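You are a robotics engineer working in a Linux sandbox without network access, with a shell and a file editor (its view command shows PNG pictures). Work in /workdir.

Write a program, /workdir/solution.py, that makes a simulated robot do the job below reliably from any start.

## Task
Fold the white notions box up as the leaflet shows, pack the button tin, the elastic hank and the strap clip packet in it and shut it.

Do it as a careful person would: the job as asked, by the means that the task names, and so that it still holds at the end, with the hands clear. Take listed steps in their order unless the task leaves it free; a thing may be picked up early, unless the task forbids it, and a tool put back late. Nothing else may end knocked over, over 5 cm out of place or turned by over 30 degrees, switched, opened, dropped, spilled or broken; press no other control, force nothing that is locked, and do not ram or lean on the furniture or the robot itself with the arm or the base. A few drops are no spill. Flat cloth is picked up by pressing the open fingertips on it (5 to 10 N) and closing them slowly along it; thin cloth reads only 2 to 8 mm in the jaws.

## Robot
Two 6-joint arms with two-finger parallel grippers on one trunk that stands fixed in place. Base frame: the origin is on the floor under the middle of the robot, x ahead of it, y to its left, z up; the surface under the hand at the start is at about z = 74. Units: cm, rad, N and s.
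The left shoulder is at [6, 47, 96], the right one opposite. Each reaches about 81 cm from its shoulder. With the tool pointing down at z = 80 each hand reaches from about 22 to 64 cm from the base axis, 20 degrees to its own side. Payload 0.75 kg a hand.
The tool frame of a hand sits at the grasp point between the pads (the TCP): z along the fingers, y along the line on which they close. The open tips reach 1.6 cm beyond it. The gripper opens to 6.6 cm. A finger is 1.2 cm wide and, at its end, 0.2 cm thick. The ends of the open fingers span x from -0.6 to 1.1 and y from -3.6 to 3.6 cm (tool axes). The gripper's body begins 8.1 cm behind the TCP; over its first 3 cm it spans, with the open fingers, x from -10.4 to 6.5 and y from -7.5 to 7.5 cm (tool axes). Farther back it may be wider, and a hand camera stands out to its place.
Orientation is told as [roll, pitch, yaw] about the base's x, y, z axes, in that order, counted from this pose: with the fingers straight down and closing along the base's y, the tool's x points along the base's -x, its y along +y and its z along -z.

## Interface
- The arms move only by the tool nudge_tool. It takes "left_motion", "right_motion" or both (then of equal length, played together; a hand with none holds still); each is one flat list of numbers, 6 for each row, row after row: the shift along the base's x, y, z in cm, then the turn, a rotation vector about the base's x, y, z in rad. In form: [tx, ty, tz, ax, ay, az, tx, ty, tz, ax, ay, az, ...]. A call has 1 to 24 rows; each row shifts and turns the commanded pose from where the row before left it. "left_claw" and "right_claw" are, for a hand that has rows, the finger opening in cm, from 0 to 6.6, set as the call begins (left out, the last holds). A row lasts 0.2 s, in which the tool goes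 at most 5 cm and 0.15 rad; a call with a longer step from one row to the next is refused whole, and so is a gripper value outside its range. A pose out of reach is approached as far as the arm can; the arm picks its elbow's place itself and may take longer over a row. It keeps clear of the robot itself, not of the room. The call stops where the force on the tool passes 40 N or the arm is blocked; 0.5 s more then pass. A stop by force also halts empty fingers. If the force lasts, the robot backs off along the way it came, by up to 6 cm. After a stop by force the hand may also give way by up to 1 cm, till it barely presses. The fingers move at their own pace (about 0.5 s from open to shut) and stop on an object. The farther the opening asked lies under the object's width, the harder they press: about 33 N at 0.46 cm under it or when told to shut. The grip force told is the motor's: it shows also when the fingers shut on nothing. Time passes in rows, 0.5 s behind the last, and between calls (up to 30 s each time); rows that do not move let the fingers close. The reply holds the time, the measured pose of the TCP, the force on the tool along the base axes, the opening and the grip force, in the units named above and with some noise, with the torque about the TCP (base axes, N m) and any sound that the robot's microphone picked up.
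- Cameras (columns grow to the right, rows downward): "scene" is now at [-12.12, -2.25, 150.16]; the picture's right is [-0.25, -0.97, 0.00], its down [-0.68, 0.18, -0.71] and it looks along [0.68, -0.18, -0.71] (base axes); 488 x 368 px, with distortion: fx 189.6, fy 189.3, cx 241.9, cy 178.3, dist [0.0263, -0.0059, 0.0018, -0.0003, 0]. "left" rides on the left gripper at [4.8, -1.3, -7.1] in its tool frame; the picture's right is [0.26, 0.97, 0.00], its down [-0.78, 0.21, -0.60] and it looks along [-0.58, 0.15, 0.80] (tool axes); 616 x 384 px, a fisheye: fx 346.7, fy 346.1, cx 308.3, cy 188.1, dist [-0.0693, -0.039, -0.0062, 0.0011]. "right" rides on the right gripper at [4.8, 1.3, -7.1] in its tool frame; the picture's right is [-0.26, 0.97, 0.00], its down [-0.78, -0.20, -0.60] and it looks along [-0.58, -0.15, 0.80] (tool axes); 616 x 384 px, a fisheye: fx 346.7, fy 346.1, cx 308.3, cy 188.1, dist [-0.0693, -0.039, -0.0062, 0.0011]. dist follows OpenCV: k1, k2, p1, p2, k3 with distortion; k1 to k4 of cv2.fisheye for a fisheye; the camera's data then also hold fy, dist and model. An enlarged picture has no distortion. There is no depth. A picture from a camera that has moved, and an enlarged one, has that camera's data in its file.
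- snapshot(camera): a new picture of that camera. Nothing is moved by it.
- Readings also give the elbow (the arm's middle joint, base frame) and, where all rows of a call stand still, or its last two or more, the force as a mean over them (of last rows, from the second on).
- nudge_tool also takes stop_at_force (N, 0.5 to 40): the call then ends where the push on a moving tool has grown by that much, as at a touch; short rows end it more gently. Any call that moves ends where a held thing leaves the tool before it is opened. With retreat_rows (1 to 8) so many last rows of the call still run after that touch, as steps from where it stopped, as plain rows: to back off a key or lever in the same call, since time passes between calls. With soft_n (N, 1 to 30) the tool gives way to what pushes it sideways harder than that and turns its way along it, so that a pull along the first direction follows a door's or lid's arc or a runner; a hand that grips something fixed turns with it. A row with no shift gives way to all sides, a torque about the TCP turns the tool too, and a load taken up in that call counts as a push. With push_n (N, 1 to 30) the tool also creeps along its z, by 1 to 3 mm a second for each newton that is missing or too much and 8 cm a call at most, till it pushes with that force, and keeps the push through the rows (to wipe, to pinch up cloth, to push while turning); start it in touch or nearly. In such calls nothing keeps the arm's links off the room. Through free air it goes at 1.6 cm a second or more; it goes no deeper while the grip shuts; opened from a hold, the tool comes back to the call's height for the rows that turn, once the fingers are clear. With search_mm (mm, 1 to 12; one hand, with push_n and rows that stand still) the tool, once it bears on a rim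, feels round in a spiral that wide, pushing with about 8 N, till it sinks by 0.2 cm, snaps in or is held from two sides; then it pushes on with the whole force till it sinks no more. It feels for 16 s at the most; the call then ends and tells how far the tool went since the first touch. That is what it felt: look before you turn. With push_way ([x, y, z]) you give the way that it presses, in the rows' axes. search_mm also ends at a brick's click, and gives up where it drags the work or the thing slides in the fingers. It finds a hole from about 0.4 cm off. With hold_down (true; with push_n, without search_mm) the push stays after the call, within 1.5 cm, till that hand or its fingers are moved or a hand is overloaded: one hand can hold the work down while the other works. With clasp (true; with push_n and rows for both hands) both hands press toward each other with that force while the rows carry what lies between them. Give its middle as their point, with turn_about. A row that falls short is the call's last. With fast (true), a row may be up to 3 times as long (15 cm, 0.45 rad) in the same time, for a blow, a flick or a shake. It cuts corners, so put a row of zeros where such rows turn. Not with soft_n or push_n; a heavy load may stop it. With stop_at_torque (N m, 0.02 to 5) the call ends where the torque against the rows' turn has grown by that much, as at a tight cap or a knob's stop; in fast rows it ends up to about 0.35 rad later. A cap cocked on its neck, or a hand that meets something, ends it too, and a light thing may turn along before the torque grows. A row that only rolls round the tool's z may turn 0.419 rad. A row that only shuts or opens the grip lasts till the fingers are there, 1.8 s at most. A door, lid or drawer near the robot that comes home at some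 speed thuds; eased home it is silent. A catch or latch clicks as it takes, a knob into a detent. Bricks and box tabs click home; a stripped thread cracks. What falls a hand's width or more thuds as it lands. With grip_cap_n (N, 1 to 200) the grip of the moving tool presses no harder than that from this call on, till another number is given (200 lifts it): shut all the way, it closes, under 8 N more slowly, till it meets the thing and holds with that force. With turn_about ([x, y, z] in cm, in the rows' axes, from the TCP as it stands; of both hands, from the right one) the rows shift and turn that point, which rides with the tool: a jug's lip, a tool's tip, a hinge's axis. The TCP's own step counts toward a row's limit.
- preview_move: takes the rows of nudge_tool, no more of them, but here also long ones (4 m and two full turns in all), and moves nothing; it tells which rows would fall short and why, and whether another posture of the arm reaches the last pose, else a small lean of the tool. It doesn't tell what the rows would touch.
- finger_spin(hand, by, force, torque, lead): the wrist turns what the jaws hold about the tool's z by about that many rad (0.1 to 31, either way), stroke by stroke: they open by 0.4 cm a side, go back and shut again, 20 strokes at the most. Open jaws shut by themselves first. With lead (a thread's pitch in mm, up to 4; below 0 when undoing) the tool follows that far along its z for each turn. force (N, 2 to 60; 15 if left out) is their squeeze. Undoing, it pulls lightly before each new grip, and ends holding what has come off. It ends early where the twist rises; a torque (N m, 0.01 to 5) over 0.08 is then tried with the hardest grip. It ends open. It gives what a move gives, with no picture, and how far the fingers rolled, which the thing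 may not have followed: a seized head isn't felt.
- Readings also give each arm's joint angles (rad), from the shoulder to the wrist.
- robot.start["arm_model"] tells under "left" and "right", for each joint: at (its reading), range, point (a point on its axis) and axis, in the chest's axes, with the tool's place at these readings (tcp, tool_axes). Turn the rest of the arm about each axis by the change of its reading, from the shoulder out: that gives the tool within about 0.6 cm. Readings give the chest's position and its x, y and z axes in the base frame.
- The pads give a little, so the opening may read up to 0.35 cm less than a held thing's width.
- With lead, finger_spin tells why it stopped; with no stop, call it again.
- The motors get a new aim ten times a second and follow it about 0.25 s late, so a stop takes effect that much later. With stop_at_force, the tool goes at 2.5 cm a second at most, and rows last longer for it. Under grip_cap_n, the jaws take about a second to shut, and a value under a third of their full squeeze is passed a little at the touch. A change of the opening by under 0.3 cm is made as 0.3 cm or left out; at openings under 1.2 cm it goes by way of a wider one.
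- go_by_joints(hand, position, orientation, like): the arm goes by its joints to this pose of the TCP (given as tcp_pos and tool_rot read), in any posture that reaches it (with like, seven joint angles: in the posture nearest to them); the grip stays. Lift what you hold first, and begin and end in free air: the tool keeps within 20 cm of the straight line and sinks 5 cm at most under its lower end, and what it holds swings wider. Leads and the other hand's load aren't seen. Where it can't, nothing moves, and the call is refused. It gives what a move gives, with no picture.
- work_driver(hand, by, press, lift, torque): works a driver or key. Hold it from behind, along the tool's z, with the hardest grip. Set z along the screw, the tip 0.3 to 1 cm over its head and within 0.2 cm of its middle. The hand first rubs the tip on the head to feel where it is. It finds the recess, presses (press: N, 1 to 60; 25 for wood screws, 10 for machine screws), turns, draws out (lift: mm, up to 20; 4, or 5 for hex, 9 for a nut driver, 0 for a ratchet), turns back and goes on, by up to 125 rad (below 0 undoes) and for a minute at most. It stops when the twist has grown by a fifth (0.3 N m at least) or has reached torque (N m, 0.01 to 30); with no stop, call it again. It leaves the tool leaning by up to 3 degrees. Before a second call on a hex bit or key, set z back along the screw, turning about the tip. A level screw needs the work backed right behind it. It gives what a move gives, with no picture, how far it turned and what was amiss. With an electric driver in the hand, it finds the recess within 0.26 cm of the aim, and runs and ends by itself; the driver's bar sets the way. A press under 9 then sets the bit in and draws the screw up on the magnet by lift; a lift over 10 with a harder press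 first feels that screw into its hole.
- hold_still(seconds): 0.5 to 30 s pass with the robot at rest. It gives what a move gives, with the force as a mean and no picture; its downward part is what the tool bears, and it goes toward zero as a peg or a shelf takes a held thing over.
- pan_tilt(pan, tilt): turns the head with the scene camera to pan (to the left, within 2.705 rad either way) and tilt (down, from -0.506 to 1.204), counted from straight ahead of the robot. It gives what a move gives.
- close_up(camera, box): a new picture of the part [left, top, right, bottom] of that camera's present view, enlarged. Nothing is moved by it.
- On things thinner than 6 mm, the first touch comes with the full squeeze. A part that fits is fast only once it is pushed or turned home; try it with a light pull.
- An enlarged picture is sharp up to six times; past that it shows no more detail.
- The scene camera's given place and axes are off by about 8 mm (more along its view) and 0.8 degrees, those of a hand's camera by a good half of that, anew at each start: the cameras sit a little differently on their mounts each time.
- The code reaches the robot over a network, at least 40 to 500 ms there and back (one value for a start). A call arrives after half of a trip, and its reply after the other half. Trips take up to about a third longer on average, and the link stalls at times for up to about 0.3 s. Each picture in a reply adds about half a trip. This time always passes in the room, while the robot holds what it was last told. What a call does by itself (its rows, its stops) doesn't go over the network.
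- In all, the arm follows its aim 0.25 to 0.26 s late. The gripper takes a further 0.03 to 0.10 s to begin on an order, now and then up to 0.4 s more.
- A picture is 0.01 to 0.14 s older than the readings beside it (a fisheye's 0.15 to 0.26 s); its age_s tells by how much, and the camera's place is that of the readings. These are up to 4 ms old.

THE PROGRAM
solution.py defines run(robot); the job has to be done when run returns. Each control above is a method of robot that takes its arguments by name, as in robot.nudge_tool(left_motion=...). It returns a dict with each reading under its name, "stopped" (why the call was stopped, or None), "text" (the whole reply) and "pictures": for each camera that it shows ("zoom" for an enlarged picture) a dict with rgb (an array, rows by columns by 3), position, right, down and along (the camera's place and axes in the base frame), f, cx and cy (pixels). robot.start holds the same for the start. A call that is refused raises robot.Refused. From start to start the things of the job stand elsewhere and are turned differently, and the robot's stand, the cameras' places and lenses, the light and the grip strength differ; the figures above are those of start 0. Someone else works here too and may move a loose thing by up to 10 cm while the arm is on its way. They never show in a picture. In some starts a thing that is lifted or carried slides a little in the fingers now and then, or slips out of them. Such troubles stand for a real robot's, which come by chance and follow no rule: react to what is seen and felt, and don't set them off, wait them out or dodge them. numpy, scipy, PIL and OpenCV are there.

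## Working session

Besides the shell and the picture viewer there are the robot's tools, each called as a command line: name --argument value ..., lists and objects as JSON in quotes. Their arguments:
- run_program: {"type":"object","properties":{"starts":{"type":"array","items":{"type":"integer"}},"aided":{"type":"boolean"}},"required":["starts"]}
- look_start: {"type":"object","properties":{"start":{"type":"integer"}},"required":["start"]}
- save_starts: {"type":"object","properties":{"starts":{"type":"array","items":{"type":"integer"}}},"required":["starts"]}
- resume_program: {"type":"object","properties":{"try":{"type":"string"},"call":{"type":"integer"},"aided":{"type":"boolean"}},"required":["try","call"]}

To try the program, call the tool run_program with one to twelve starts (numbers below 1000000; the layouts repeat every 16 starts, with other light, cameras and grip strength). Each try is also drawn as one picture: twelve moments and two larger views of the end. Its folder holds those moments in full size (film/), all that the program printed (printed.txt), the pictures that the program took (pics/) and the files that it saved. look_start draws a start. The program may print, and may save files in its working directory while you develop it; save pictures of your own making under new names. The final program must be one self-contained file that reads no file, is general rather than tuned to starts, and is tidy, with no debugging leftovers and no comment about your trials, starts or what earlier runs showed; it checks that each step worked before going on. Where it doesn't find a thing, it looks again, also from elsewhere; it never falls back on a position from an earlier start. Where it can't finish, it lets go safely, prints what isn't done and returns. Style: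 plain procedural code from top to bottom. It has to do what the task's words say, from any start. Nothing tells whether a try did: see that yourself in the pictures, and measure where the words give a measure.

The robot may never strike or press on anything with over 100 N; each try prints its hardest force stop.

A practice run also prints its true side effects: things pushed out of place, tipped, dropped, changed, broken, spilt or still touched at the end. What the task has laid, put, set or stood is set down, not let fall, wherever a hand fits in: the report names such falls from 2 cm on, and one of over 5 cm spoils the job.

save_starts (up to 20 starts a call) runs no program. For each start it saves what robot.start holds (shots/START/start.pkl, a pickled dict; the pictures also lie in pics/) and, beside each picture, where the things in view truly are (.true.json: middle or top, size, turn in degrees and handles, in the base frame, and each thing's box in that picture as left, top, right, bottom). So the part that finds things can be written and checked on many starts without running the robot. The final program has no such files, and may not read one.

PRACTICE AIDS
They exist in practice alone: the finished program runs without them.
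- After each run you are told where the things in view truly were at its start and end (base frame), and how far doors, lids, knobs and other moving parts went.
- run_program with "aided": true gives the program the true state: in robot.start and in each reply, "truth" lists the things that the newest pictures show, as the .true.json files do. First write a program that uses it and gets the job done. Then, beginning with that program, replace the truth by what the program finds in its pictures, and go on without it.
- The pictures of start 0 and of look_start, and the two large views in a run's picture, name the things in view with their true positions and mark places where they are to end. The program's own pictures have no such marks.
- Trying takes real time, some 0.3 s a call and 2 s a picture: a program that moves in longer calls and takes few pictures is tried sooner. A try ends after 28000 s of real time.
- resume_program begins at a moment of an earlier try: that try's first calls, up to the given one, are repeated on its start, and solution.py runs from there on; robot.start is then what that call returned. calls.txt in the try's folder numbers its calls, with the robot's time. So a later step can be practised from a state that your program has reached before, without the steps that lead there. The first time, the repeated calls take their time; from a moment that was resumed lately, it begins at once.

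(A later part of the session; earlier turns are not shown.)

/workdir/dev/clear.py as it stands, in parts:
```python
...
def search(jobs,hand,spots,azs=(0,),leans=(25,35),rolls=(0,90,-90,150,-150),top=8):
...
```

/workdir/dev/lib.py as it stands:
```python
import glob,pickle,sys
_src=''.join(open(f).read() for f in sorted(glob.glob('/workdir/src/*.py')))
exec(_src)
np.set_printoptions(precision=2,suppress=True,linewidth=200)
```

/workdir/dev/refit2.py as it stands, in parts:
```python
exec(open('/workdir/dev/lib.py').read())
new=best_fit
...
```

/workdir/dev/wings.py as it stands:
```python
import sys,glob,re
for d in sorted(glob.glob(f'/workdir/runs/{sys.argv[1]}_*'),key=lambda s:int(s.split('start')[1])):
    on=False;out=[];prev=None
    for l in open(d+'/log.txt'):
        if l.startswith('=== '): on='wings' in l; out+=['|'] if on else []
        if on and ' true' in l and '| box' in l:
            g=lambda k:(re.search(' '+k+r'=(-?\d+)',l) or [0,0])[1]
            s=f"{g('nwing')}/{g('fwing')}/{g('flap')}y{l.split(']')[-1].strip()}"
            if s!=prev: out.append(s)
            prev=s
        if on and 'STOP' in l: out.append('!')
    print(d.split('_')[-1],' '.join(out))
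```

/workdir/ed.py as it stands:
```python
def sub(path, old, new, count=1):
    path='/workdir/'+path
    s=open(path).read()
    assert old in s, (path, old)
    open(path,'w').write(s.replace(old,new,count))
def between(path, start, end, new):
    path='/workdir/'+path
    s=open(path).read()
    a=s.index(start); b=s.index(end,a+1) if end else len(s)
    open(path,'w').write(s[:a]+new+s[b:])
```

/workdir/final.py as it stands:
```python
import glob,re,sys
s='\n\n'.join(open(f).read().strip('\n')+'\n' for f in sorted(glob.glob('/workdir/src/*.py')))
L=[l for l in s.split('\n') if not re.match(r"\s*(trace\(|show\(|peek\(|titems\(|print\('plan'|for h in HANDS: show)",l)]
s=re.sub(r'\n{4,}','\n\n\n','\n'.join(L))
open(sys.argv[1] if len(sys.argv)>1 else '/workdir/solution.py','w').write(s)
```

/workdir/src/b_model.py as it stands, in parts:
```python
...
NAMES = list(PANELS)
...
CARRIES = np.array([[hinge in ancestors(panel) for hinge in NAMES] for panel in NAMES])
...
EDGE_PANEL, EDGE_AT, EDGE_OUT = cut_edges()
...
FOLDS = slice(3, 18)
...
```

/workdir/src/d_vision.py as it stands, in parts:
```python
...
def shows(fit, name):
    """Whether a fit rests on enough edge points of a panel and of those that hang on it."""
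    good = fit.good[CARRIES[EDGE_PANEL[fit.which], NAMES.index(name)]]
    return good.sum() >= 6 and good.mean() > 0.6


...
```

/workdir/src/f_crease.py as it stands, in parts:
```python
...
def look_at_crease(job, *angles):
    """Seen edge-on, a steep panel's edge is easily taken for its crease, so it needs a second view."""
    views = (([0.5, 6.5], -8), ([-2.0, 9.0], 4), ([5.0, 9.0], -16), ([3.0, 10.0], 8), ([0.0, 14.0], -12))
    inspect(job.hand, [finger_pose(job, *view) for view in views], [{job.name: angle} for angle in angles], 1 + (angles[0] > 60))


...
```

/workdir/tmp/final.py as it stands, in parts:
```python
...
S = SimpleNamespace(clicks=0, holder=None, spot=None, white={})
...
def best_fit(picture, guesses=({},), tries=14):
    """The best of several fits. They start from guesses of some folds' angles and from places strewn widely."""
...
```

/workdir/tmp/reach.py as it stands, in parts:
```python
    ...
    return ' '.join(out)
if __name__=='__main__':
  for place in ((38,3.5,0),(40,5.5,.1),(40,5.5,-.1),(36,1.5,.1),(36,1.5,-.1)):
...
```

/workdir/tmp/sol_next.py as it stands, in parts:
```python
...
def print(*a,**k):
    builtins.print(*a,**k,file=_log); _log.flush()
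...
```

```bash
cd /workdir && python3 - <<'EOF'
import glob,re,collections
T=collections.defaultdict(list)
for d in sorted(glob.glob('runs/106_*')):
    for l in open(d+'/log.txt'):
        m=re.match(r'SURVEY (\w+ \w+) (\d) (.*)',l)
        if m:
            r=re.search(r'share ([\d.]+) n (\d+) own (\d+)/(\d+) shows (\w+) angle (-?\d+) true (-?\d+) (.*)',m[3])
            T[m[1],int(m[2])].append(m[3][:7] if not r else f"{int(r[6])-int(r[7]):+3d}{'Y' if r[5]=='True' else 'n'}{int(r[3]):2d}/{int(r[4]):2d} {r[1][1:]}{'' if r[8]=='None' else '!'}")
for k in sorted(T): print(k,' | '.join(T[k]))
EOF
python3 dev/wings.py 106 | sed 's/  */ /g' | cut -c1-200; grep -H -E 'STOP|Again' runs/106_*/log.txt | cut -c1-230
```

```text
('far side', 0)  +1n 1/ 1 .00 |  +1n 5/ 6 .95 |  -1Y23/23 .90 |  +1Y 6/ 6 .99 |  +2Y30/32 .94 |  +2Y 6/ 6 .00 | -39n12/35 .77 |  +1Y 7/ 7 .95
('far side', 1)  +1Y47/47 .99 |  +1Y48/48 .99 |  +1Y50/50 .99 |  +1Y42/42 .00 |  +1Y38/39 .93 |  +0Y49/49 .00 |  +1Y43/43 .97 |  +0Y46/46 .99
('far side', 2) -118Y20/20 .99 | -115Y14/15 .99 |  +1Y19/19 .00 |  +1Y12/12 .99 |  +1Y13/13 .97 |  +0Y17/17 .00 | -115Y18/18 .99 |  +1Y10/10 .99
('far side', 3)  +0Y34/34 .00 |  +1Y33/33 .99 |  +0Y37/37 .00 |  +0Y34/34 .00 |  +1Y37/37 .00 |  +1Y46/46 .00 |  +0Y35/35 .99 |  +0Y38/38 .00
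('far side', 4)  +0Y88/110 .90 |  +1Y78/105 .80 |  -1Y83/105 .77 |  +0Y77/110 .79 |  +2Y69/110 .75 |  +1Y74/104 .85 |  -2Y91/112 .83 |  +1Y71/105 .77
('far side', 5)  +1Y77/111 .84 |  +2Y72/105 .77 |  +1Y68/104 .74 |  +1Y65/108 .72 |  +1n63/111 .66 |  +1Y73/103 .78 |  +1Y76/107 .77 |  +1Y71/105 .76
('far side', 6)  +1Y70/104 .84 |  +1Y67/100 .76 |  +0Y72/100 .78 |  +1Y65/104 .73 |  +1n62/105 .72 |  +1Y68/97 .78 |  +1Y71/104 .76 |  +1Y68/100 .76
('far side', 7)  +0Y82/107 .89 |  +1Y74/102 .81 |  -1Y77/101 .75 |  +0Y68/104 .76 |  +2Y67/107 .76 |  +1Y71/101 .84 |  +0Y87/106 .83 |  +1Y67/101 .77
('far wing', 0)  -3Y26/34 .91 |  +0Y23/30 .91 |  -2Y25/33 .88 |  -1Y16/20 .84 |  +1Y25/36 .88 |  +0Y17/18 .93 |  +0Y28/34 .88 |  +1Y29/36 .90
('far wing', 1) +11n15/32 .84 |  +1Y12/12 .99 |  +1Y22/22 .98 |  +0Y23/23 .99 |  +0Y23/23 .98 |  +0Y12/12 .99 |  +1n 1/ 1 .98 |  +1Y14/14 .99
('far wing', 2)  +1Y10/10 .93 |  +1Y 9/ 9 .97 |  +1Y11/11 .88 |  +0Y16/16 .99 |  +0Y10/11 .91 |  +0Y10/10 .97 |  +1Y12/12 .00 |  +0Y13/13 .98
('far wing', 3)  -1Y11/14 .93 |  +0Y11/11 .99 |  +0Y14/16 .95 |  -1Y14/14 .00 |  +1Y18/18 .99 |  +0Y13/13 .98 |  +1Y10/10 .99 |  +0Y12/12 .00
('far wing', 4)  -2Y34/36 .92 |  +0Y36/37 .85 |  -2Y36/39 .79 |  +0Y39/44 .89 |  +1Y36/39 .93 |  +1Y36/38 .91 |  +0Y37/39 .86 |  +1Y41/42 .91
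('far wing', 5)  +1Y38/39 .98 |  +1Y36/38 .93 |  +1Y38/41 .82 |  +1Y37/45 .86 | -25n 0/ 0 .43 |  +1Y38/41 .92 |  +1Y37/42 .84 |  +2Y39/44 .89
('far wing', 6)  +0Y32/37 .96 |  +1Y34/38 .91 |  +1Y35/39 .80 |  +0Y36/46 .86 |  +1n19/40 .58 |  +1Y35/40 .91 |  +1Y36/40 .89 |  +1Y37/44 .88
('far wing', 7) -11Y32/38 .77 |  +1Y34/35 .91 |  -1Y34/37 .83 |  +0Y36/43 .87 |  +1Y33/38 .92 |  +1Y33/38 .92 |  +1Y33/37 .87 |  +1Y38/39 .93
('near side', 0)  -1Y42/45 .94 |  -1Y60/66 .94 |  -2Y30/35 .93 |  +0Y58/68 .92 |  +0n24/46 .84 |  +1Y34/40 .94 |  +0Y32/32 .99 |  -1Y56/66 .92
('near side', 1)  +0Y61/67 .94 |  +0Y65/69 .95 |  +0Y58/63 .95 |  +1Y63/72 .92 |  -1Y50/73 .83 |  +0Y63/70 .93 |  +1Y65/72 .94 |  +0Y61/69 .92
('near side', 2)  +0Y46/58 .87 |  +0Y50/59 .93 |  -1Y49/53 .97 |  +0Y46/61 .87 |  +0Y45/62 .88 |  +0Y49/55 .94 |  +0Y53/61 .93 |  +0Y44/59 .85
('near side', 3)  -1Y47/62 .84 |  +0Y53/62 .91 |  -1Y55/59 .95 |  +0Y49/63 .85 |  +0Y55/66 .89 |  +0Y54/60 .94 |  +0Y59/65 .94 |  +0Y52/62 .87
('near side', 4)  +0Y90/106 .91 |  +1Y86/102 .91 |  +0Y87/102 .91 |  +0Y93/103 .93 |  +1Y71/106 .82 |  +1Y84/100 .91 |  +0Y97/106 .95 |  +1Y83/102 .90
('near side', 5)  +1Y73/101 .85 |  +1Y65/87 .87 |  +1Y76/96 .89 |  +1Y81/101 .89 |  +1Y64/101 .78 |  +1Y77/97 .89 |  +1Y81/101 .89 |  +1Y76/96 .88
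('near side', 6)  +1n42/74 .80 | -26n31/67 .74 |  +1Y53/81 .83 |  +3Y44/73 .82 |  +1n 7/35 .74 |  +2n34/62 .81 |  +2Y52/76 .85 |  +0n11/31 .82
('near side', 7)  +0Y80/107 .86 |  +1Y61/70 .94 |  -1Y79/100 .89 |  +1Y69/84 .91 |  +1Y62/100 .80 |  +1Y83/101 .90 |  +1Y96/108 .94 |  +1Y48/79 .81
('near wing', 0)  +2n10/21 .69 |  +8n20/41 .77 |  +8n21/46 .76 |  +1Y21/25 .94 |  +0n11/22 .87 |  -1n 0/ 0 .96 |  +9n21/44 .76 |  -3n 0/ 0 .98
('near wing', 1)  +2n17/31 .85 |  +1n19/32 .85 |  +1n19/34 .85 |  +0Y25/34 .91 |  -1Y21/31 .88 |  +0Y23/32 .88 |  +0Y23/33 .89 |  +0Y23/33 .90
('near wing', 2)  +1n14/24 .88 | -123Y25/32 .92 |  +0Y18/25 .92 |  +0Y26/29 .97 |  -1Y19/21 .98 |  +0Y21/25 .94 | -118Y27/35 .91 | -115Y29/39 .90
('near wing', 3)  +0n13/33 .77 |  +0Y20/32 .85 | -127n20/37 .82 |  -1Y25/36 .89 |  -1n16/32 .81 |  +0Y21/32 .87 |  -1Y21/34 .84 |  -1n19/35 .82
('near wing', 4)  +1Y24/38 .85 |  +1Y23/36 .82 |  -1Y27/40 .84 |  +1Y36/44 .92 |  +1Y31/38 .92 |  +2Y29/38 .88 |  +0Y28/39 .88 |  +0Y29/40 .87
('near wing', 5) -17Y18/18 .79 |  +2Y24/36 .86 |  +2Y23/37 .84 |  +2Y29/44 .85 |  +1Y24/38 .82 |  +2n23/40 .78 |  +1n22/38 .81 |  +1n23/40 .81
('near wing', 6)  +2n21/40 .77 |  +2Y23/37 .83 |  +1Y26/40 .83 |  +2Y32/46 .86 |  +0Y30/40 .88 |  +2Y27/43 .81 |  +1Y29/43 .82 |  +1n26/44 .81
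('near wing', 7)  +0n24/42 .79 |  +1Y25/38 .81 |  +1Y27/44 .83 |  +1Y35/48 .87 |  +1Y29/40 .88 |  +2n23/42 .78 |  +0Y27/42 .82 |  +1Y29/46 .83
start61 | 0/0/0y0 23/0/0y0 97/0/0y0 97/21/0y0 97/95/0y0 97/95/14y0 97/95/75y0
start63 | 0/0/0y5 16/0/0y6 97/0/0y6 | 97/0/0y3 97/0/0y2 97/19/0y-1 97/98/0y-1 97/98/17y-1 97/98/80y-1
start66 | 0/0/0y0 18/0/0y0 96/0/0y1 ! 96/18/0y-2 96/94/0y-2 96/94/18y-2 96/94/76y-2
start70 | 0/0/0y-1 17/0/0y1 96/0/0y2 96/19/0y-1 96/95/0y-1 96/95/17y-1 96/95/76y-1
start72 | 0/0/0y0 14/0/0y1 94/0/0y1 94/15/0y-1 94/92/0y-2 94/92/10y-2 94/92/76y-2
start73 | 0/0/0y1 19/0/0y2 96/0/0y2 96/18/0y-1 96/96/0y-1 96/96/16y-1 96/96/76y-1
start74 | 0/0/0y0 17/0/0y1 96/0/0y2 96/18/0y-1 96/94/0y-1 96/94/16y-1 96/94/76y-1
start110 | 0/0/0y-1 18/0/0y0 98/0/0y0 98/19/0y-3 98/99/0y-3 98/99/12y-3 98/99/80y-3
runs/106_start110/log.txt:   STOP stopped in row 3 (left hand): the held thing left the tool; the commanded pose is now the measured o @ fold_front:1440 roll_over:1401
runs/106_start110/log.txt:   STOP stopped in row 3 (right hand): the force on the tool passed its limit at 45 N (the readings are from @ fold_front:1441 seat_tabs:1420
runs/106_start63/log.txt:Again: the near wing is not to be seen
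runs/106_start66/log.txt:   STOP stopped in row 13 (left hand): the force on the tool passed its limit at 40 N (the readings are from @ fold_wings_and_flap:1709 crease:2045 crease:1242 pinch_edge_up:1140
runs/106_start70/log.txt:Again: the near side is not to be seen
runs/106_start72/log.txt:   STOP stopped in row 5 (right hand): the held thing left the tool; the commanded pose is now the measured  @ pack_things:1695 carry:1632
runs/106_start73/log.txt:   STOP stopped in row 3 (left hand): the held thing left the tool; the commanded pose is now the measured o @ fold_front:1440 roll_over:1401
runs/106_start74/log.txt:   STOP stopped in row 3 (left hand): the held thing left the tool; the commanded pose is now the measured o @ fold_front:1440 roll_over:1401
```

```bash
cd /workdir && grep -v SURVEY runs/106_start70/log.txt | grep -n -B32 -A12 'Again' | cut -c1-190; echo; grep -v SURVEY runs/106_start110/log.txt | grep -n -B6 -A6 '45 N' | cut -c1-190; grep -n -i 'limit' runs/106_start110/calls.txt | cut -c1-300
```

```text
138-[295]  true FS=76 NS=87 FFE=92 NFE=84 FBE=88 NBE=85 | box [39.6, 3.0] -5 
139-[295] POOR FIT left share 0.72 n 111 shows False t 1.2
140-[295] fit  left share 0.72 n 111 sur 0.6 place [39.02  3.08] -5.0 FS=76 NS=87 FFE=93 NFE=84 FBE=89 NBE=87
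141-[295]  true FS=76 NS=87 FFE=92 NFE=84 FBE=88 NBE=85 | box [39.6, 3.0] -5 
142-[297] POOR FIT left share 0.67 n 104 shows False t 1.3
143-[299] POOR FIT scene share 0.83 n 311 shows False t 1.4
144-[299] fit  scene share 0.83 n 311 sur 0.4 place [39.01  3.08] -5.0 FS=76 NS=89 FFE=93 NFE=85 FBE=89 NBE=87
145-[299]  true FS=76 NS=87 FFE=92 NFE=84 FBE=88 NBE=85 | box [39.6, 3.0] -5 
146-[299] POOR FIT left share 0.67 n 104 shows False t 1.2
147-[299] fit  left share 0.67 n 104 sur 1.0 place [39.02  3.07] -5.0 FS=76 NS=88 FFE=93 NFE=84 FBE=89 NBE=87
148-[299]  true FS=76 NS=87 FFE=92 NFE=84 FBE=88 NBE=85 | box [39.6, 3.0] -5 
149-[301] POOR FIT left share 0.74 n 140 shows True t 1.3
150-[303] POOR FIT scene share 0.83 n 215 shows False t 1.4
151-[303] fit  scene share 0.83 n 215 sur 0.2 place [39.02  3.06] -5.0 FS=76 NS=89 FFE=93 NFE=84 FBE=89 NBE=87
152-[303]  true FS=76 NS=87 FFE=92 NFE=84 FBE=88 NBE=85 | box [39.6, 3.0] -5 
153-[303] POOR FIT left share 0.74 n 140 shows True t 1.2
154-[303] fit  left share 0.74 n 140 sur 1.6 place [38.99  3.07] -5.0 FS=75 NS=89 FFE=93 NFE=84 FBE=89 NBE=87
155-[303]  true FS=76 NS=87 FFE=92 NFE=84 FBE=88 NBE=85 | box [39.6, 3.0] -5 
156-[305] POOR FIT left share 0.53 n 56 shows False t 1.3
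157-[307] POOR FIT scene share 0.82 n 263 shows False t 1.4
158-[307] fit  scene share 0.82 n 263 sur 0.3 place [38.99  3.06] -5.0 FS=75 NS=89 FFE=93 NFE=84 FBE=89 NBE=88
159-[307]  true FS=76 NS=87 FFE=92 NFE=84 FBE=88 NBE=85 | box [39.6, 3.0] -5 
160-[307] POOR FIT left share 0.52 n 55 shows False t 1.3
161-[309] POOR FIT left share 0.74 n 136 shows False t 1.3
162-[311] fit  scene share 0.82 n 295 sur 0.4 place [38.99  3.05] -5.0 FS=75 NS=89 FFE=93 NFE=84 FBE=89 NBE=88
163-[311]  true FS=76 NS=87 FFE=92 NFE=84 FBE=88 NBE=85 | box [39.6, 2.9] -5 
164-[311] POOR FIT left share 0.74 n 135 shows False t 1.3
165-[311] fit  left share 0.74 n 136 sur 0.5 place [38.99  3.06] -4.9 FS=75 NS=88 FFE=93 NFE=84 FBE=89 NBE=88
166-[311]  true FS=76 NS=87 FFE=92 NFE=84 FBE=88 NBE=85 | box [39.6, 2.9] -5 
167-[312] POOR FIT scene share 0.81 n 289 shows False t 1.5
168-[312] fit  scene share 0.81 n 289 sur 0.7 place [38.99  3.05] -5.0 FS=75 NS=89 FFE=93 NFE=84 FBE=89 NBE=88
169-[312]  true FS=76 NS=87 FFE=92 NFE=84 FBE=88 NBE=85 | box [39.6, 2.9] -5 
170:Again: the near side is not to be seen
171-[320] fit  scene share 0.89 n 535 sur 0.4 place [39.01  3.01] -5.0 FS=75 NS=89 FFE=93 NFE=85 FBE=88 NBE=87
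172-[320]  true FS=76? NS=87? FFE=92 NFE=84 FBE=88? NBE=85 | box [39.6, 2.9] -5 
173-=== slide_box at call 320 t 685
174-[322] fit  scene share 0.88 n 428 sur 0.3 place [39.    3.02] -5.0 FS=75 NS=89 FFE=93 NFE=85 FBE=88 NBE=87
175-[322]  true FS=76? NS=87 FFE=92 NFE=84 FBE=88? NBE=85? | box [39.6, 2.9] -5 
176-[327] fit  scene share 0.86 n 413 sur 0.3 place [37.79  3.53] -0.9 FS=75 NS=89 FFE=93 NFE=85 FBE=88 NBE=87
177-[327]  true FS=76 NS=87? FFE=92 NFE=84 FBE=88? NBE=85? | box [38.4, 3.4] -1 
178-   true button tin [-6.23 24.6 ] -103.0 75.0 0 believed [-6.22 24.41]
179-   true elastic hank [ 7.45 25.73] -68.0 74.9 0 believed [ 7.5  25.61]
180-   true strap clip packet [  3.85 -42.94] -101.0 75.0 0 believed [  3.87 -42.72]
181-=== set_sides_upright at call 330 t 706
182-[339] POOR FIT left share 0.71 n 109 shows False t 1.2

87-[274] fit  left share 0.97 n 172 sur 0.4 place [38.09  3.95] -0.4 FS=88 NS=87 FFE=86 NFE=84 FBE=90 NBE=88 WT=19 IW=2
88-[274]  true FS=87 NS=87 FFE=85 NFE=83 FBE=88 NBE=86 WT=17 IW=5 | box [38.0, 3.8] -1 
89-[286] fit  left share 0.97 n 143 sur 0.6 place [38.12  3.88] -0.6 FS=87 NS=87 FFE=86 NFE=84 FBE=90 NBE=88 FW=52 WT=23 IW=2
90-[286]  true FS=86 NS=85 FFE=85 NFE=83 FBE=88 NBE=86 FW=52 WT=20 IW=6 | box [38.0, 3.8] -1 
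91-   STOP stopped in row 3 (left hand): the held thing left the tool; the commanded pose is now the measured o @ fold_front:1440 roll_over:1401
92-   TEXT heard: click, click
93:   STOP stopped in row 3 (right hand): the force on the tool passed its limit at 45 N (the readings are from @ fold_front:1441 seat_tabs:1420
94-=== fold_wings_and_flap at call 304 t 560
95-[314] fit  right share 1.00 n 88 sur 0.8 place [37.97  3.55] -0.5 FS=87 NS=87 FFE=86 NFE=84 FBE=90 NBE=88 FW=90 WT=82 IW=98
96-[314]  true FS=89 NS=89 FFE=85? NFE=83? FBE=88 NBE=86 FW=52? WT=80 IW=99 | box [38.0, 3.7] -1 
97-[323] fit  right share 0.99 n 88 sur 0.7 place [38.14  3.44] -0.5 FS=87 NS=87 FFE=86 NFE=84 FBE=90 NBE=88 FW=90 WT=82 IW=98
98-[323]  true FS=89 NS=89 FFE=85? NFE=83? FBE=88 NBE=86 FW=52? WT=80 IW=99 | box [37.9, 3.9] -1 
99-[332] fit  right share 0.99 n 86 sur 0.5 place [38.16  3.48] -0.3 FS=87 NS=86 FFE=86 NFE=84 FBE=90 NBE=88 FW=90 WT=82 IW=98 nwing=18
```

```bash
cd /workdir && nproc && cat > dev/ownshare.py <<'EOF'
import os
os.environ['OMP_NUM_THREADS']=os.environ['OPENBLAS_NUM_THREADS']='1'
exec(open('/workdir/dev/lib.py').read())
from multiprocessing import Pool
cv2.setNumThreads(1)
def one(f):
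    picture,x,arm,names,truth,B=pickle.load(open(f,'rb'))
    if not names[0] or picture['source']=='scene': return None
    S.arm=arm; S.x,S.cov=x[0].copy(),x[1].copy()
    fit=best_fit(picture,names)
    if not fit.count: return None
    out=[]
    for n in names[0]:
        g=fit.good[CARRIES[EDGE_PANEL[fit.which],NAMES.index(n)]]
        out.append((f,n,names[0][n],fit.share,fit.count,int(g.sum()),len(g),np.degrees(fit.x[FOLDS][NAMES.index(n)]),truth[n]))
    return out
if __name__=='__main__':
    files=[f for pre in sys.argv[1:] for f in sorted(glob.glob(f'/workdir/runs/{pre}_*/fit_*.pkl'))]
    with Pool(os.cpu_count()) as p: R=[r for rs in p.map(one,files,4) if rs for r in rs]
    pickle.dump(R,open('/workdir/tmp/ownshare.pkl','wb')); print(len(files),len(R))
EOF
time python3 dev/ownshare.py 104 106
```

```text
2
1370 1108
real	4m59.742s
user	9m48.401s
sys	0m1.994s
```

```bash
cd /workdir && python3 - <<'EOF'
import pickle,numpy as np
R=pickle.load(open('tmp/ownshare.pkl','rb'))
R=[r for r in R if r[3]>=0.6 and r[4]>=40 and r[5]>=6]
for label,sel in (('steep creases',lambda r:r[2]>60 and ('side' in r[1] or 'wing' in r[1] or r[1]=='flap')),('other',lambda r:not(r[2]>60 and ('side' in r[1] or 'wing' in r[1] or r[1]=='flap')))):
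    print(label)
    for lo,hi in ((0,.4),(.4,.45),(.45,.5),(.5,.55),(.55,.6),(.6,.7),(.7,1.01)):
        q=[r for r in R if sel(r) and lo<r[5]/r[6]<=hi]
        e=np.array([r[7]-r[8] for r in q])
        print(f'  {lo}-{hi}: n {len(q)} ok {np.sum(abs(e)<=5)} off',[(r[1],round(r[7]),round(r[8])) for r in q if abs(r[7]-r[8])>5][:12])
EOF
```

```text
steep creases
  0-0.4: n 6 ok 3 off [('near wing', 68, 96), ('near wing', 103, 96), ('far side', 93, 85)]
  0.4-0.45: n 9 ok 7 off [('far side', 93, 85), ('near wing', 104, 96)]
  0.45-0.5: n 35 ok 15 off [('near wing', 103, 96), ('far wing', 110, 101), ('far wing', 110, 101), ('near wing', 104, 96), ('near wing', 104, 96), ('near wing', 104, 96), ('near wing', 105, 97), ('near wing', 105, 97), ('near wing', 104, 96), ('near wing', 104, 96), ('far wing', 109, 102), ('far side', 93, 85)]
  0.5-0.55: n 8 ok 8 off []
  0.55-0.6: n 16 ok 15 off [('far wing', 110, 102)]
  0.6-0.7: n 30 ok 30 off []
  0.7-1.01: n 335 ok 330 off [('near wing', 73, 97), ('near wing', -47, 91), ('near wing', 96, 101), ('far wing', 88, 99), ('near wing', 70, 97)]
other
  0-0.4: n 8 ok 5 off [('near wing', 17, 0), ('near wing', 70, 96), ('near wing', 70, 96)]
  0.4-0.45: n 4 ok 4 off []
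  0.45-0.5: n 6 ok 6 off []
  0.5-0.55: n 14 ok 14 off []
  0.55-0.6: n 15 ok 15 off []
  0.6-0.7: n 36 ok 34 off [('near wing', 48, 96), ('near side', 6, 14)]
  0.7-1.01: n 547 ok 539 off [('inner wall', -1, 4), ('wall top', 25, 19), ('wall top', 28, 21), ('inner wall', -1, 5), ('wall top', 19, 12), ('inner wall', 7, 13), ('wall top', 27, 16), ('inner wall', 5, 14)]
```

```bash
cd /workdir && cat > tmp/edit.py <<'EOF'
from ed import *
sub('src/d_vision.py',"good.sum() >= 6 and good.mean() > 0.6","good.sum() >= 6 and good.mean() > 0.52")
sub('src/f_crease.py',"([3.0, 10.0], 8), ([0.0, 14.0], -12))","([3.5, 8.0], -20), ([4.5, 11.0], -16))")
EOF
PYTHONPATH=. python3 tmp/edit.py; sed -n 1412,1422p runs/106_start110/solution.py; sed -n 292,305p runs/106_start110/calls.txt | cut -c1-330
```

```text
    """Draw the lightly shut fingers down the double wall, so that the inner wall's tabs click into their slots."""
    clicks = S.clicks
    for cap in (10, 14, 7):
        glide('left', [pose_aimed('left')] * 3, 1.0, 1.5)
        glide('left', [astride(1.0, 2.7)], 1.0)
        glide('left', [astride(1.0, 2.7)] * 6, 1.0, 0.0, grip_cap_n=cap)
        glide('left', [astride(1.0, 2.7)] * 2 + [astride(1.0, 1.6)], 0.25, push=-(10 + cap) * UP)
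        show('left', f'g {S.reading["left_grasp_force"]}'); peek((0, 6, 2))
        glide('left', [pose_now('left')] * 3, 1.0, push=0)
        if S.clicks >= clicks + 2:
            break
292 538.5 s nudge_tool
293 539.6 s nudge_tool
294 542.2 s nudge_tool
295 544.2 s nudge_tool
296 545.3 s nudge_tool
297 547.5 s nudge_tool
298 549.5 s nudge_tool
299 550.9 s nudge_tool
300 552.3 s nudge_tool
301 553.6 s nudge_tool
302 555.2 s nudge_tool
303 556.5 s nudge_tool
304 559.5 s nudge_tool
305 560.3 s nudge_tool
```

```bash
cd /workdir && python3 final.py && python3 -m py_compile solution.py && diff tmp/final_105.py solution.py
```

```text
743c743
<     return good.sum() >= 6 and good.mean() > 0.6
---
>     return good.sum() >= 6 and good.mean() > 0.52
1210c1210
<     views = (([0.5, 6.5], -8), ([-2.0, 9.0], 4), ([5.0, 9.0], -16), ([3.0, 10.0], 8), ([0.0, 14.0], -12))
---
>     views = (([0.5, 6.5], -8), ([-2.0, 9.0], 4), ([5.0, 9.0], -16), ([3.5, 8.0], -20), ([4.5, 11.0], -16))
1692c1692
<     crease(crease_job('right', 'far wing', (7.7, -24), 3.45, (1, 0)), 91, 150)
---
>     crease(crease_job('right', 'far wing', (7.7, -24), 3.45, (1, 0)), 91, 141)
```

run_program --starts '[112,113,114,115,116,117,118,119,120,121,122,123]' --aided false

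```text
start 112: the program ran to its end; ended at 1107 s after 499 calls; force stops 0; side effects: none; picture: runs/107_start112/film.png
truly, at the start (base frame, cm): white notions box middle [39.9, 5.2, 74.1], turned 168.0 degrees; button tin middle [29.4, 29.3, 75.0], turned -63.0 degrees; white notions box inside top [39.8, 5.0, 74.3], turned 168.0 degrees; elastic hank middle [39.1, 30.6, 74.9], turned -125.0 degrees; strap clip packet middle [38.7, -38.6, 75.0], turned -89.0 degrees; white notions box right front ear middle [32.1, 18.2, 74.1], turned to -0.0 degrees (shut 90.0, open 0.0); white notions box wall top middle [42.7, 18.2, 74.1], turned to -0.0 degrees (shut 90.0, open 0.0); white notions box inner wall middle [43.2, 20.6, 74.1], turned to 0.0 degrees (shut 90.0, open 0.0); white notions box front wall middle [42.2, 15.8, 74.1], turned to -0.0 degrees (shut 90.0, open 0.0); white notions box right side middle [29.8, 7.4, 74.1], turned to 0.0 degrees (shut 90.0, open 0.0); white notions box left front ear middle [52.3, 13.8, 74.1], turned to -0.0 degrees (shut 90.0, open 0.0); white notions box right back ear middle [27.5, -3.1, 74.1], turned to 0.0 degrees (shut 90.0, open 0.0); white notions box right lid wing middle [26.2, -13.7, 74.1], turned to 0.0 degrees (shut 90.0, open 0.0); white notions box left side middle [49.9, 3.0, 74.1], turned to 0.0 degrees (shut 90.0, open 0.0); white notions box back wall middle [37.5, -5.4, 74.1], turned to -0.0 degrees (shut 90.0, open 0.0); white notions box lid middle [35.4, -15.4, 74.1], turned to 0.0 degrees (shut 90.0, open 0.0)
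truly, at the end (base frame, cm): white notions box middle [38.2, 4.6, 74.1], turned 175.0 degrees; button tin middle [35.2, 7.9, 75.3], turned -73.0 degrees; white notions box inside top [38.2, 4.5, 74.3], turned 175.0 degrees; elastic hank middle [41.8, 6.0, 75.2], turned -95.0 degrees; strap clip packet middle [35.2, 1.1, 75.3], turned -4.0 degrees; white notions box wall top middle [38.9, 13.0, 78.4], turned to 94.9 degrees (shut 90.0, open 0.0); white notions box front wall middle [38.9, 13.3, 76.3], turned to 89.4 degrees (shut 90.0, open 0.0); white notions box inner wall middle [38.9, 12.6, 76.3], turned to 84.1 degrees (shut 90.0, open 0.0); white notions box lid flap middle [38.8, 12.1, 76.1], turned to 84.7 degrees (shut 90.0, open 0.0); white notions box right side middle [30.1, 5.3, 76.3], turned to 89.8 degrees (shut 90.0, open 0.0); white notions box right lid wing middle [30.5, 4.8, 76.5], turned to 89.3 degrees (shut 90.0, open 0.0); white notions box lid middle [38.1, 3.9, 78.2], turned to 94.8 degrees (shut 90.0, open 0.0); white notions box right back ear middle [31.8, -3.2, 76.3], turned to 89.3 degrees (shut 90.0, open 0.0); white notions box back wall middle [37.5, -4.1, 76.3], turned to 87.2 degrees (shut 90.0, open 0.0); blue sample shorts middle [60.0, 49.3, 77.1], its own corners (two of the hem, then the upper outer ends) [[55.8, 45.3, 74.1], [68.5, 48.1, 74.2], [65.0, 53.0, 74.1], [51.4, 54.0, 74.1]], the middle of its top edge [60.3, 60.1, 74.4], 23% lying open; white notions box left back ear middle [43.2, -4.2, 76.3], turned to 89.3 degrees (shut 90.0, open 0.0)
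truly, parts that move: white notions box right front ear turns from 90 (shut) to 0 (open) degrees: -0 at the start, -21.6 to 142.9 on the way, 89.5 at the end; white notions box wall top turns from 90 (shut) to 0 (open) degrees: -0 at the start, -0 to 97.5 on the way, 94.9 at the end; white notions box inner wall turns from 90 (shut) to 0 (open) degrees: 0 at the start, -0.1 to 110.5 on the way, 84.1 at the end; white notions box front wall turns from 90 (shut) to 0 (open) degrees: -0 at the start, -0.2 to 90.8 on the way, 89.4 at the end; white notions box right side turns from 90 (shut) to 0 (open) degrees: 0 at the start, -0.1 to 143.7 on the way, 89.8 at the end; white notions box left front ear turns from 90 (shut) to 0 (open) degrees: -0 at the start, -30.7 to 142.7 on the way, 89.5 at the end; white notions box right back ear turns from 90 (shut) to 0 (open) degrees: 0 at the start, -21.6 to 142 on the way, 89.3 at the end; white notions box right lid wing turns from 90 (shut) to 0 (open) degrees: 0 at the start, 0 to 160.5 on the way, 89.3 at the end

start 113: the program ran to its end; ended at 1040 s after 518 calls; force stops 1, the hardest at 44 N; side effects: none; picture: runs/107_start113/film.png
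truly, at the start (base frame, cm): white notions box middle [34.7, 0.9, 74.1], turned 163.0 degrees; button tin middle [28.6, 24.9, 75.0], turned -81.0 degrees; white notions box inside top [34.6, 0.7, 74.3], turned 163.0 degrees; elastic hank middle [42.5, 27.0, 74.9], turned -108.0 degrees; strap clip packet middle [39.1, -45.9, 75.0], turned -84.0 degrees; white notions box back wall middle [31.6, -9.5, 74.1], turned to -0.0 degrees (shut 90.0, open 0.0); white notions box left back ear middle [41.5, -12.4, 74.1], turned to 0.0 degrees (shut 90.0, open 0.0); white notions box lid middle [28.6, -19.4, 74.1], turned to 0.0 degrees (shut 90.0, open 0.0); white notions box inner wall middle [39.2, 16.0, 74.1], turned to 0.0 degrees (shut 90.0, open 0.0); white notions box left lid wing middle [37.5, -22.3, 74.1], turned to 0.0 degrees (shut 90.0, open 0.0); white notions box left side middle [44.6, -2.1, 74.1], turned to 0.0 degrees (shut 90.0, open 0.0); white notions box wall top middle [38.5, 13.6, 74.1], turned to -0.0 degrees (shut 90.0, open 0.0); white notions box right back ear middle [21.7, -6.5, 74.1], turned to 0.0 degrees (shut 90.0, open 0.0); white notions box front wall middle [37.8, 11.3, 74.1], turned to -0.0 degrees (shut 90.0, open 0.0); white notions box right front ear middle [28.0, 14.4, 74.1], turned to -0.0 degrees (shut 90.0, open 0.0); white notions box right lid wing middle [19.6, -17.0, 74.1], turned to 0.0 degrees (shut 90.0, open 0.0)
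truly, at the end (base frame, cm): white notions box middle [38.6, 4.7, 74.1], turned 177.0 degrees; button tin middle [35.5, 7.8, 75.3], turned -87.0 degrees; white notions box inside top [38.5, 4.5, 74.3], turned 177.0 degrees; elastic hank middle [42.1, 6.0, 75.2], turned -93.0 degrees; strap clip packet middle [35.9, 1.3, 75.3], turned -2.0 degrees; white notions box wall top middle [38.9, 13.0, 78.4], turned to 95.0 degrees (shut 90.0, open 0.0); white notions box front wall middle [38.9, 13.3, 76.3], turned to 89.3 degrees (shut 90.0, open 0.0); white notions box inner wall middle [38.9, 12.6, 76.3], turned to 84.0 degrees (shut 90.0, open 0.0); white notions box lid flap middle [38.9, 12.2, 76.3], turned to 85.4 degrees (shut 90.0, open 0.0); white notions box right side middle [30.4, 5.0, 76.3], turned to 89.8 degrees (shut 90.0, open 0.0); white notions box right lid wing middle [30.8, 4.6, 76.6], turned to 89.8 degrees (shut 90.0, open 0.0); white notions box lid middle [38.5, 4.0, 78.2], turned to 94.1 degrees (shut 90.0, open 0.0); white notions box right back ear middle [32.5, -3.4, 76.3], turned to 89.3 degrees (shut 90.0, open 0.0); blue sample shorts middle [60.0, 44.3, 77.1], its own corners (two of the hem, then the upper outer ends) [[55.8, 40.3, 74.1], [68.5, 43.1, 74.2], [65.0, 48.0, 74.1], [51.4, 49.0, 74.1]], the middle of its top edge [60.3, 55.1, 74.4], 23% lying open; white notions box back wall middle [38.2, -4.1, 76.3], turned to 87.3 degrees (shut 90.0, open 0.0); white notions box left back ear middle [43.9, -3.9, 76.3], turned to 89.3 degrees (shut 90.0, open 0.0)
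truly, parts that move: white notions box back wall turns from 90 (shut) to 0 (open) degrees: -0 at the start, -0.3 to 90.6 on the way, 87.3 at the end; white notions box left back ear turns from 90 (shut) to 0 (open) degrees: 0 at the start, -28.1 to 148.3 on the way, 89.3 at the end; white notions box lid turns from 90 (shut) to 0 (open) degrees: 0 at the start, -0.3 to 94.1 on the way, 94.1 at the end; white notions box inner wall turns from 90 (shut) to 0 (open) degrees: 0 at the start, 0 to 108.6 on the way, 84 at the end; white notions box left lid wing turns from 90 (shut) to 0 (open) degrees: 0 at the start, 0 to 161.3 on the way, 96.3 at the end; white notions box left side turns from 90 (shut) to 0 (open) degrees: 0 at the start, 0 to 146.7 on the way, 89.8 at the end; white notions box wall top turns from 90 (shut) to 0 (open) degrees: -0 at the start, -0 to 97.4 on the way, 95 at the end; white notions box right back ear turns from 90 (shut) to 0 (open) degrees: 0 at the start, -27.9 to 144.4 on the way, 89.3 at the end

start 114: the program ran to its end; ended at 950 s after 497 calls; force stops 0; side effects: none; picture: runs/107_start114/film.png
truly, at the start (base frame, cm): white notions box middle [42.1, -0.1, 74.1], turned 155.0 degrees; button tin middle [33.1, 35.6, 75.0], turned -61.0 degrees; white notions box inside top [42.0, -0.2, 74.3], turned 155.0 degrees; elastic hank middle [45.1, 32.4, 74.9], turned -96.0 degrees; strap clip packet middle [40.7, -38.5, 75.0], turned -81.0 degrees; white notions box back wall middle [37.5, -9.9, 74.1], turned to -0.0 degrees (shut 90.0, open 0.0); white notions box right back ear middle [28.2, -5.5, 74.1], turned to 0.0 degrees (shut 90.0, open 0.0); white notions box right front ear middle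 [37.4, 14.3, 74.1], turned to -0.0 degrees (shut 90.0, open 0.0); white notions box lid middle [33.2, -19.2, 74.1], turned to 0.0 degrees (shut 90.0, open 0.0); white notions box right lid wing middle [24.6, -15.5, 74.1], turned to 0.0 degrees (shut 90.0, open 0.0); white notions box right side middle [32.7, 4.3, 74.1], turned to 0.0 degrees (shut 90.0, open 0.0); white notions box left back ear middle [46.9, -14.2, 74.1], turned to 0.0 degrees (shut 90.0, open 0.0); white notions box inner wall middle [48.8, 14.2, 74.1], turned to 0.0 degrees (shut 90.0, open 0.0); white notions box wall top middle [47.7, 12.0, 74.1], turned to 0.0 degrees (shut 90.0, open 0.0); white notions box front wall middle [46.7, 9.7, 74.1], turned to -0.0 degrees (shut 90.0, open 0.0); white notions box left lid wing middle [41.5, -23.4, 74.1], turned to 0.0 degrees (shut 90.0, open 0.0)
truly, at the end (base frame, cm): white notions box middle [37.8, 4.8, 74.1], turned 177.0 degrees; button tin middle [35.1, 8.1, 75.3], turned -58.0 degrees; white notions box inside top [37.8, 4.7, 74.3], turned 177.0 degrees; elastic hank middle [41.5, 6.0, 75.2], turned -94.0 degrees; strap clip packet middle [35.0, 1.3, 75.3], turned -2.0 degrees; white notions box wall top middle [38.2, 13.2, 78.4], turned to 95.0 degrees (shut 90.0, open 0.0); white notions box front wall middle [38.2, 13.5, 76.3], turned to 89.3 degrees (shut 90.0, open 0.0); white notions box inner wall middle [38.2, 12.8, 76.3], turned to 84.1 degrees (shut 90.0, open 0.0); white notions box lid flap middle [38.2, 12.3, 76.5], turned to 85.9 degrees (shut 90.0, open 0.0); white notions box right side middle [29.7, 5.2, 76.3], turned to 89.8 degrees (shut 90.0, open 0.0); white notions box right lid wing middle [30.1, 4.8, 76.7], turned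 to 89.6 degrees (shut 90.0, open 0.0); white notions box lid middle [37.8, 4.1, 78.3], turned to 93.6 degrees (shut 90.0, open 0.0); white notions box right back ear middle [31.7, -3.2, 76.3], turned to 89.3 degrees (shut 90.0, open 0.0); white notions box back wall middle [37.4, -3.9, 76.3], turned to 87.1 degrees (shut 90.0, open 0.0); white notions box left lid wing middle [45.4, 4.0, 76.7], turned to 91.2 degrees (shut 90.0, open 0.0); white notions box left side middle [46.0, 4.4, 76.3], turned to 89.8 degrees (shut 90.0, open 0.0)
truly, parts that move: white notions box back wall turns from 90 (shut) to 0 (open) degrees: -0 at the start, -0.2 to 90.6 on the way, 87.1 at the end; white notions box right back ear turns from 90 (shut) to 0 (open) degrees: 0 at the start, -22.1 to 145.6 on the way, 89.3 at the end; white notions box right front ear turns from 90 (shut) to 0 (open) degrees: -0 at the start, -22.2 to 143.6 on the way, 89.5 at the end; white notions box lid turns from 90 (shut) to 0 (open) degrees: 0 at the start, -0.3 to 93.7 on the way, 93.6 at the end; white notions box right lid wing turns from 90 (shut) to 0 (open) degrees: 0 at the start, 0 to 157.4 on the way, 89.6 at the end; white notions box right side turns from 90 (shut) to 0 (open) degrees: 0 at the start, -0.1 to 143.9 on the way, 89.8 at the end; white notions box left back ear turns from 90 (shut) to 0 (open) degrees: 0 at the start, -30.7 to 145.4 on the way, 89.3 at the end; white notions box inner wall turns from 90 (shut) to 0 (open) degrees: 0 at the start, 0 to 108.8 on the way, 84.1 at the end

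start 115: the program ran to its end; ended at 1033 s after 497 calls; force stops 1, the hardest at 44 N; side effects: none; picture: runs/107_start115/film.png
truly, at the start (base frame, cm): white notions box middle [49.2, 11.4, 74.1], turned 177.0 degrees; button tin middle [38.3, 35.2, 75.0], turned -108.0 degrees; white notions box inside top [49.2, 11.2, 74.3], turned 177.0 degrees; elastic hank middle [54.1, 42.6, 74.9], turned -77.0 degrees; strap clip packet middle [46.3, -27.5, 75.0], turned -84.0 degrees; white notions box right back ear middle [38.4, 1.1, 74.1], turned to 0.0 degrees (shut 90.0, open 0.0); white notions box right lid wing middle [38.8, -9.6, 74.1], turned to 0.0 degrees (shut 90.0, open 0.0); white notions box right side middle [38.9, 11.9, 74.1], turned to 0.0 degrees (shut 90.0, open 0.0); white notions box back wall middle [48.7, 0.6, 74.1], turned to -0.0 degrees (shut 90.0, open 0.0); white notions box lid middle [48.2, -9.7, 74.1], turned to 0.0 degrees (shut 90.0, open 0.0); white notions box right front ear middle [39.4, 22.9, 74.1], turned to -0.0 degrees (shut 90.0, open 0.0); white notions box lid flap middle [47.7, -19.6, 74.1], turned to 0.0 degrees (shut 90.0, open 0.0); white notions box left back ear middle [59.0, 0.1, 74.1], turned to 0.0 degrees (shut 90.0, open 0.0); white notions box inner wall middle [49.9, 27.1, 74.1], turned to 0.0 degrees (shut 90.0, open 0.0); white notions box wall top middle [49.8, 24.7, 74.1], turned to -0.0 degrees (shut 90.0, open 0.0); white notions box left lid wing middle [57.5, -10.4, 74.1], turned to 0.0 degrees (shut 90.0, open 0.0)
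truly, at the end (base frame, cm): white notions box middle [38.1, 5.0, 74.1], turned 178.0 degrees; button tin middle [35.0, 8.2, 75.3], turned -127.0 degrees; white notions box inside top [38.1, 4.8, 74.3], turned 178.0 degrees; elastic hank middle [41.6, 6.5, 75.2], turned -91.0 degrees; strap clip packet middle [35.2, 1.5, 75.3], turned -2.0 degrees; white notions box wall top middle [38.3, 13.3, 78.4], turned to 94.9 degrees (shut 90.0, open 0.0); white notions box front wall middle [38.3, 13.6, 76.3], turned to 89.3 degrees (shut 90.0, open 0.0); white notions box inner wall middle [38.3, 12.9, 76.3], turned to 84.1 degrees (shut 90.0, open 0.0); white notions box lid flap middle [38.3, 12.5, 76.1], turned to 84.6 degrees (shut 90.0, open 0.0); white notions box right side middle [29.9, 5.2, 76.3], turned to 89.8 degrees (shut 90.0, open 0.0); white notions box right lid wing middle [30.3, 4.7, 76.5], turned to 89.5 degrees (shut 90.0, open 0.0); white notions box lid middle [38.0, 4.3, 78.1], turned to 94.9 degrees (shut 90.0, open 0.0); white notions box right back ear middle [32.1, -3.2, 76.3], turned to 89.3 degrees (shut 90.0, open 0.0); white notions box back wall middle [37.8, -3.8, 76.3], turned to 87.2 degrees (shut 90.0, open 0.0); white notions box left side middle [46.2, 4.7, 76.3], turned to 89.8 degrees (shut 90.0, open 0.0); white notions box left lid wing middle [45.7, 4.3, 76.5], turned to 91.6 degrees (shut 90.0, open 0.0)
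truly, parts that move: white notions box right back ear turns from 90 (shut) to 0 (open) degrees: 0 at the start, -28.3 to 143.6 on the way, 89.3 at the end; white notions box right lid wing turns from 90 (shut) to 0 (open) degrees: 0 at the start, 0 to 162.2 on the way, 89.5 at the end; white notions box right side turns from 90 (shut) to 0 (open) degrees: 0 at the start, -1.2 to 146.7 on the way, 89.8 at the end; white notions box back wall turns from 90 (shut) to 0 (open) degrees: -0 at the start, -0.3 to 90.6 on the way, 87.2 at the end; white notions box lid turns from 90 (shut) to 0 (open) degrees: 0 at the start, -0.4 to 94.9 on the way, 94.9 at the end; white notions box right front ear turns from 90 (shut) to 0 (open) degrees: -0 at the start, -28.3 to 143.8 on the way, 89.5 at the end; white notions box lid flap turns from 90 (shut) to 0 (open) degrees: 0 at the start, 0 to 128.5 on the way, 84.6 at the end; white notions box left back ear turns from 90 (shut) to 0 (open) degrees: 0 at the start, -26 to 148.3 on the way, 89.3 at the end

start 116: the program ran to its end; ended at 1079 s after 517 calls; force stops 0; side effects: none; picture: runs/107_start116/film.png
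truly, at the start (base frame, cm): white notions box middle [44.3, 12.3, 74.1], turned -169.0 degrees; button tin middle [37.4, 39.1, 75.0], turned -83.0 degrees; white notions box inside top [44.3, 12.1, 74.3], turned -169.0 degrees; elastic hank middle [49.0, 36.9, 74.9], turned -89.0 degrees; strap clip packet middle [45.6, -27.3, 75.0], turned -119.0 degrees; white notions box right back ear middle [36.3, -0.2, 74.1], turned to 0.0 degrees (shut 90.0, open 0.0); white notions box right lid wing middle [39.2, -10.5, 74.1], turned to 0.0 degrees (shut 90.0, open 0.0); white notions box back wall middle [46.4, 1.7, 74.1], turned to -0.0 degrees (shut 90.0, open 0.0); white notions box inner wall middle [41.3, 27.8, 74.1], turned to 0.0 degrees (shut 90.0, open 0.0); white notions box right side middle [34.2, 10.3, 74.1], turned to 0.0 degrees (shut 90.0, open 0.0); white notions box lid middle [48.3, -8.4, 74.1], turned to 0.0 degrees (shut 90.0, open 0.0); white notions box wall top middle [41.8, 25.4, 74.1], turned to -0.0 degrees (shut 90.0, open 0.0); white notions box front wall middle [42.2, 22.9, 74.1], turned to -0.0 degrees (shut 90.0, open 0.0); white notions box left front ear middle [52.3, 25.1, 74.1], turned to -0.0 degrees (shut 90.0, open 0.0); white notions box right front ear middle [32.1, 21.2, 74.1], turned to -0.0 degrees (shut 90.0, open 0.0); white notions box lid flap middle [50.2, -18.1, 74.1], turned to 0.0 degrees (shut 90.0, open 0.0)
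truly, at the end (base frame, cm): white notions box middle [39.0, 4.4, 74.1], turned 177.0 degrees; button tin middle [36.2, 7.6, 75.3], turned -92.0 degrees; white notions box inside top [39.0, 4.3, 74.3], turned 177.0 degrees; elastic hank middle [42.5, 5.9, 75.2], turned -95.0 degrees; strap clip packet middle [36.6, 0.9, 75.3], turned 178.0 degrees; white notions box wall top middle [39.4, 12.8, 78.4], turned to 94.9 degrees (shut 90.0, open 0.0); white notions box front wall middle [39.4, 13.1, 76.3], turned to 89.3 degrees (shut 90.0, open 0.0); white notions box inner wall middle [39.4, 12.4, 76.3], turned to 84.1 degrees (shut 90.0, open 0.0); white notions box lid flap middle [39.3, 11.9, 76.5], turned to 85.7 degrees (shut 90.0, open 0.0); white notions box right side middle [30.9, 4.8, 76.3], turned to 89.8 degrees (shut 90.0, open 0.0); white notions box right lid wing middle [31.3, 4.3, 76.7], turned to 90.3 degrees (shut 90.0, open 0.0); white notions box lid middle [39.0, 3.7, 78.3], turned to 93.8 degrees (shut 90.0, open 0.0); white notions box right back ear middle [32.9, -3.7, 76.3], turned to 89.3 degrees (shut 90.0, open 0.0); white notions box back wall middle [38.6, -4.3, 76.3], turned to 87.1 degrees (shut 90.0, open 0.0); white notions box left back ear middle [44.4, -4.2, 76.3], turned to 89.3 degrees (shut 90.0, open 0.0); white notions box left lid wing middle [46.6, 3.6, 76.7], turned to 93.0 degrees (shut 90.0, open 0.0)
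truly, parts that move: white notions box right back ear turns from 90 (shut) to 0 (open) degrees: 0 at the start, -24.3 to 142.1 on the way, 89.3 at the end; white notions box right lid wing turns from 90 (shut) to 0 (open) degrees: 0 at the start, 0 to 163.1 on the way, 90.3 at the end; white notions box back wall turns from 90 (shut) to 0 (open) degrees: -0 at the start, -0.3 to 90.6 on the way, 87.1 at the end; white notions box inner wall turns from 90 (shut) to 0 (open) degrees: 0 at the start, 0 to 109.8 on the way, 84.1 at the end; white notions box right side turns from 90 (shut) to 0 (open) degrees: 0 at the start, -1.8 to 144.7 on the way, 89.8 at the end; white notions box lid turns from 90 (shut) to 0 (open) degrees: 0 at the start, -0.4 to 93.8 on the way, 93.8 at the end; white notions box wall top turns from 90 (shut) to 0 (open) degrees: -0 at the start, -0 to 97.6 on the way, 94.9 at the end; white notions box front wall turns from 90 (shut) to 0 (open) degrees: -0 at the start, -0.1 to 90.8 on the way, 89.3 at the end

start 117: the program ran to its end; ended at 955 s after 498 calls; force stops 1, the hardest at 40 N; side effects: none; picture: runs/107_start117/film.png
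truly, at the start (base frame, cm): white notions box middle [43.3, -1.1, 74.1], turned 147.0 degrees; button tin middle [33.3, 27.3, 75.0], turned -81.0 degrees; white notions box inside top [43.2, -1.3, 74.3], turned 147.0 degrees; elastic hank middle [47.2, 28.3, 74.9], turned -91.0 degrees; strap clip packet middle [45.1, -40.9, 75.0], turned -66.0 degrees; white notions box lid middle [31.9, -18.9, 74.1], turned to 0.0 degrees (shut 90.0, open 0.0); white notions box back wall middle [37.5, -10.2, 74.1], turned to -0.0 degrees (shut 90.0, open 0.0); white notions box right front ear middle [40.6, 13.7, 74.1], turned to -0.0 degrees (shut 90.0, open 0.0); white notions box right lid wing middle [23.9, -14.1, 74.1], turned to 0.0 degrees (shut 90.0, open 0.0); white notions box right back ear middle [28.8, -4.6, 74.1], turned to 0.0 degrees (shut 90.0, open 0.0); white notions box left lid wing middle [39.6, -24.2, 74.1], turned to 0.0 degrees (shut 90.0, open 0.0); white notions box left back ear middle [46.2, -15.7, 74.1], turned to 0.0 degrees (shut 90.0, open 0.0); white notions box inner wall middle [51.8, 12.1, 74.1], turned to 0.0 degrees (shut 90.0, open 0.0); white notions box lid flap middle [26.6, -27.2, 74.1], turned to 0.0 degrees (shut 90.0, open 0.0); white notions box wall top middle [50.5, 10.1, 74.1], turned to 0.0 degrees (shut 90.0, open 0.0); white notions box front wall middle [49.2, 8.0, 74.1], turned to -0.0 degrees (shut 90.0, open 0.0)
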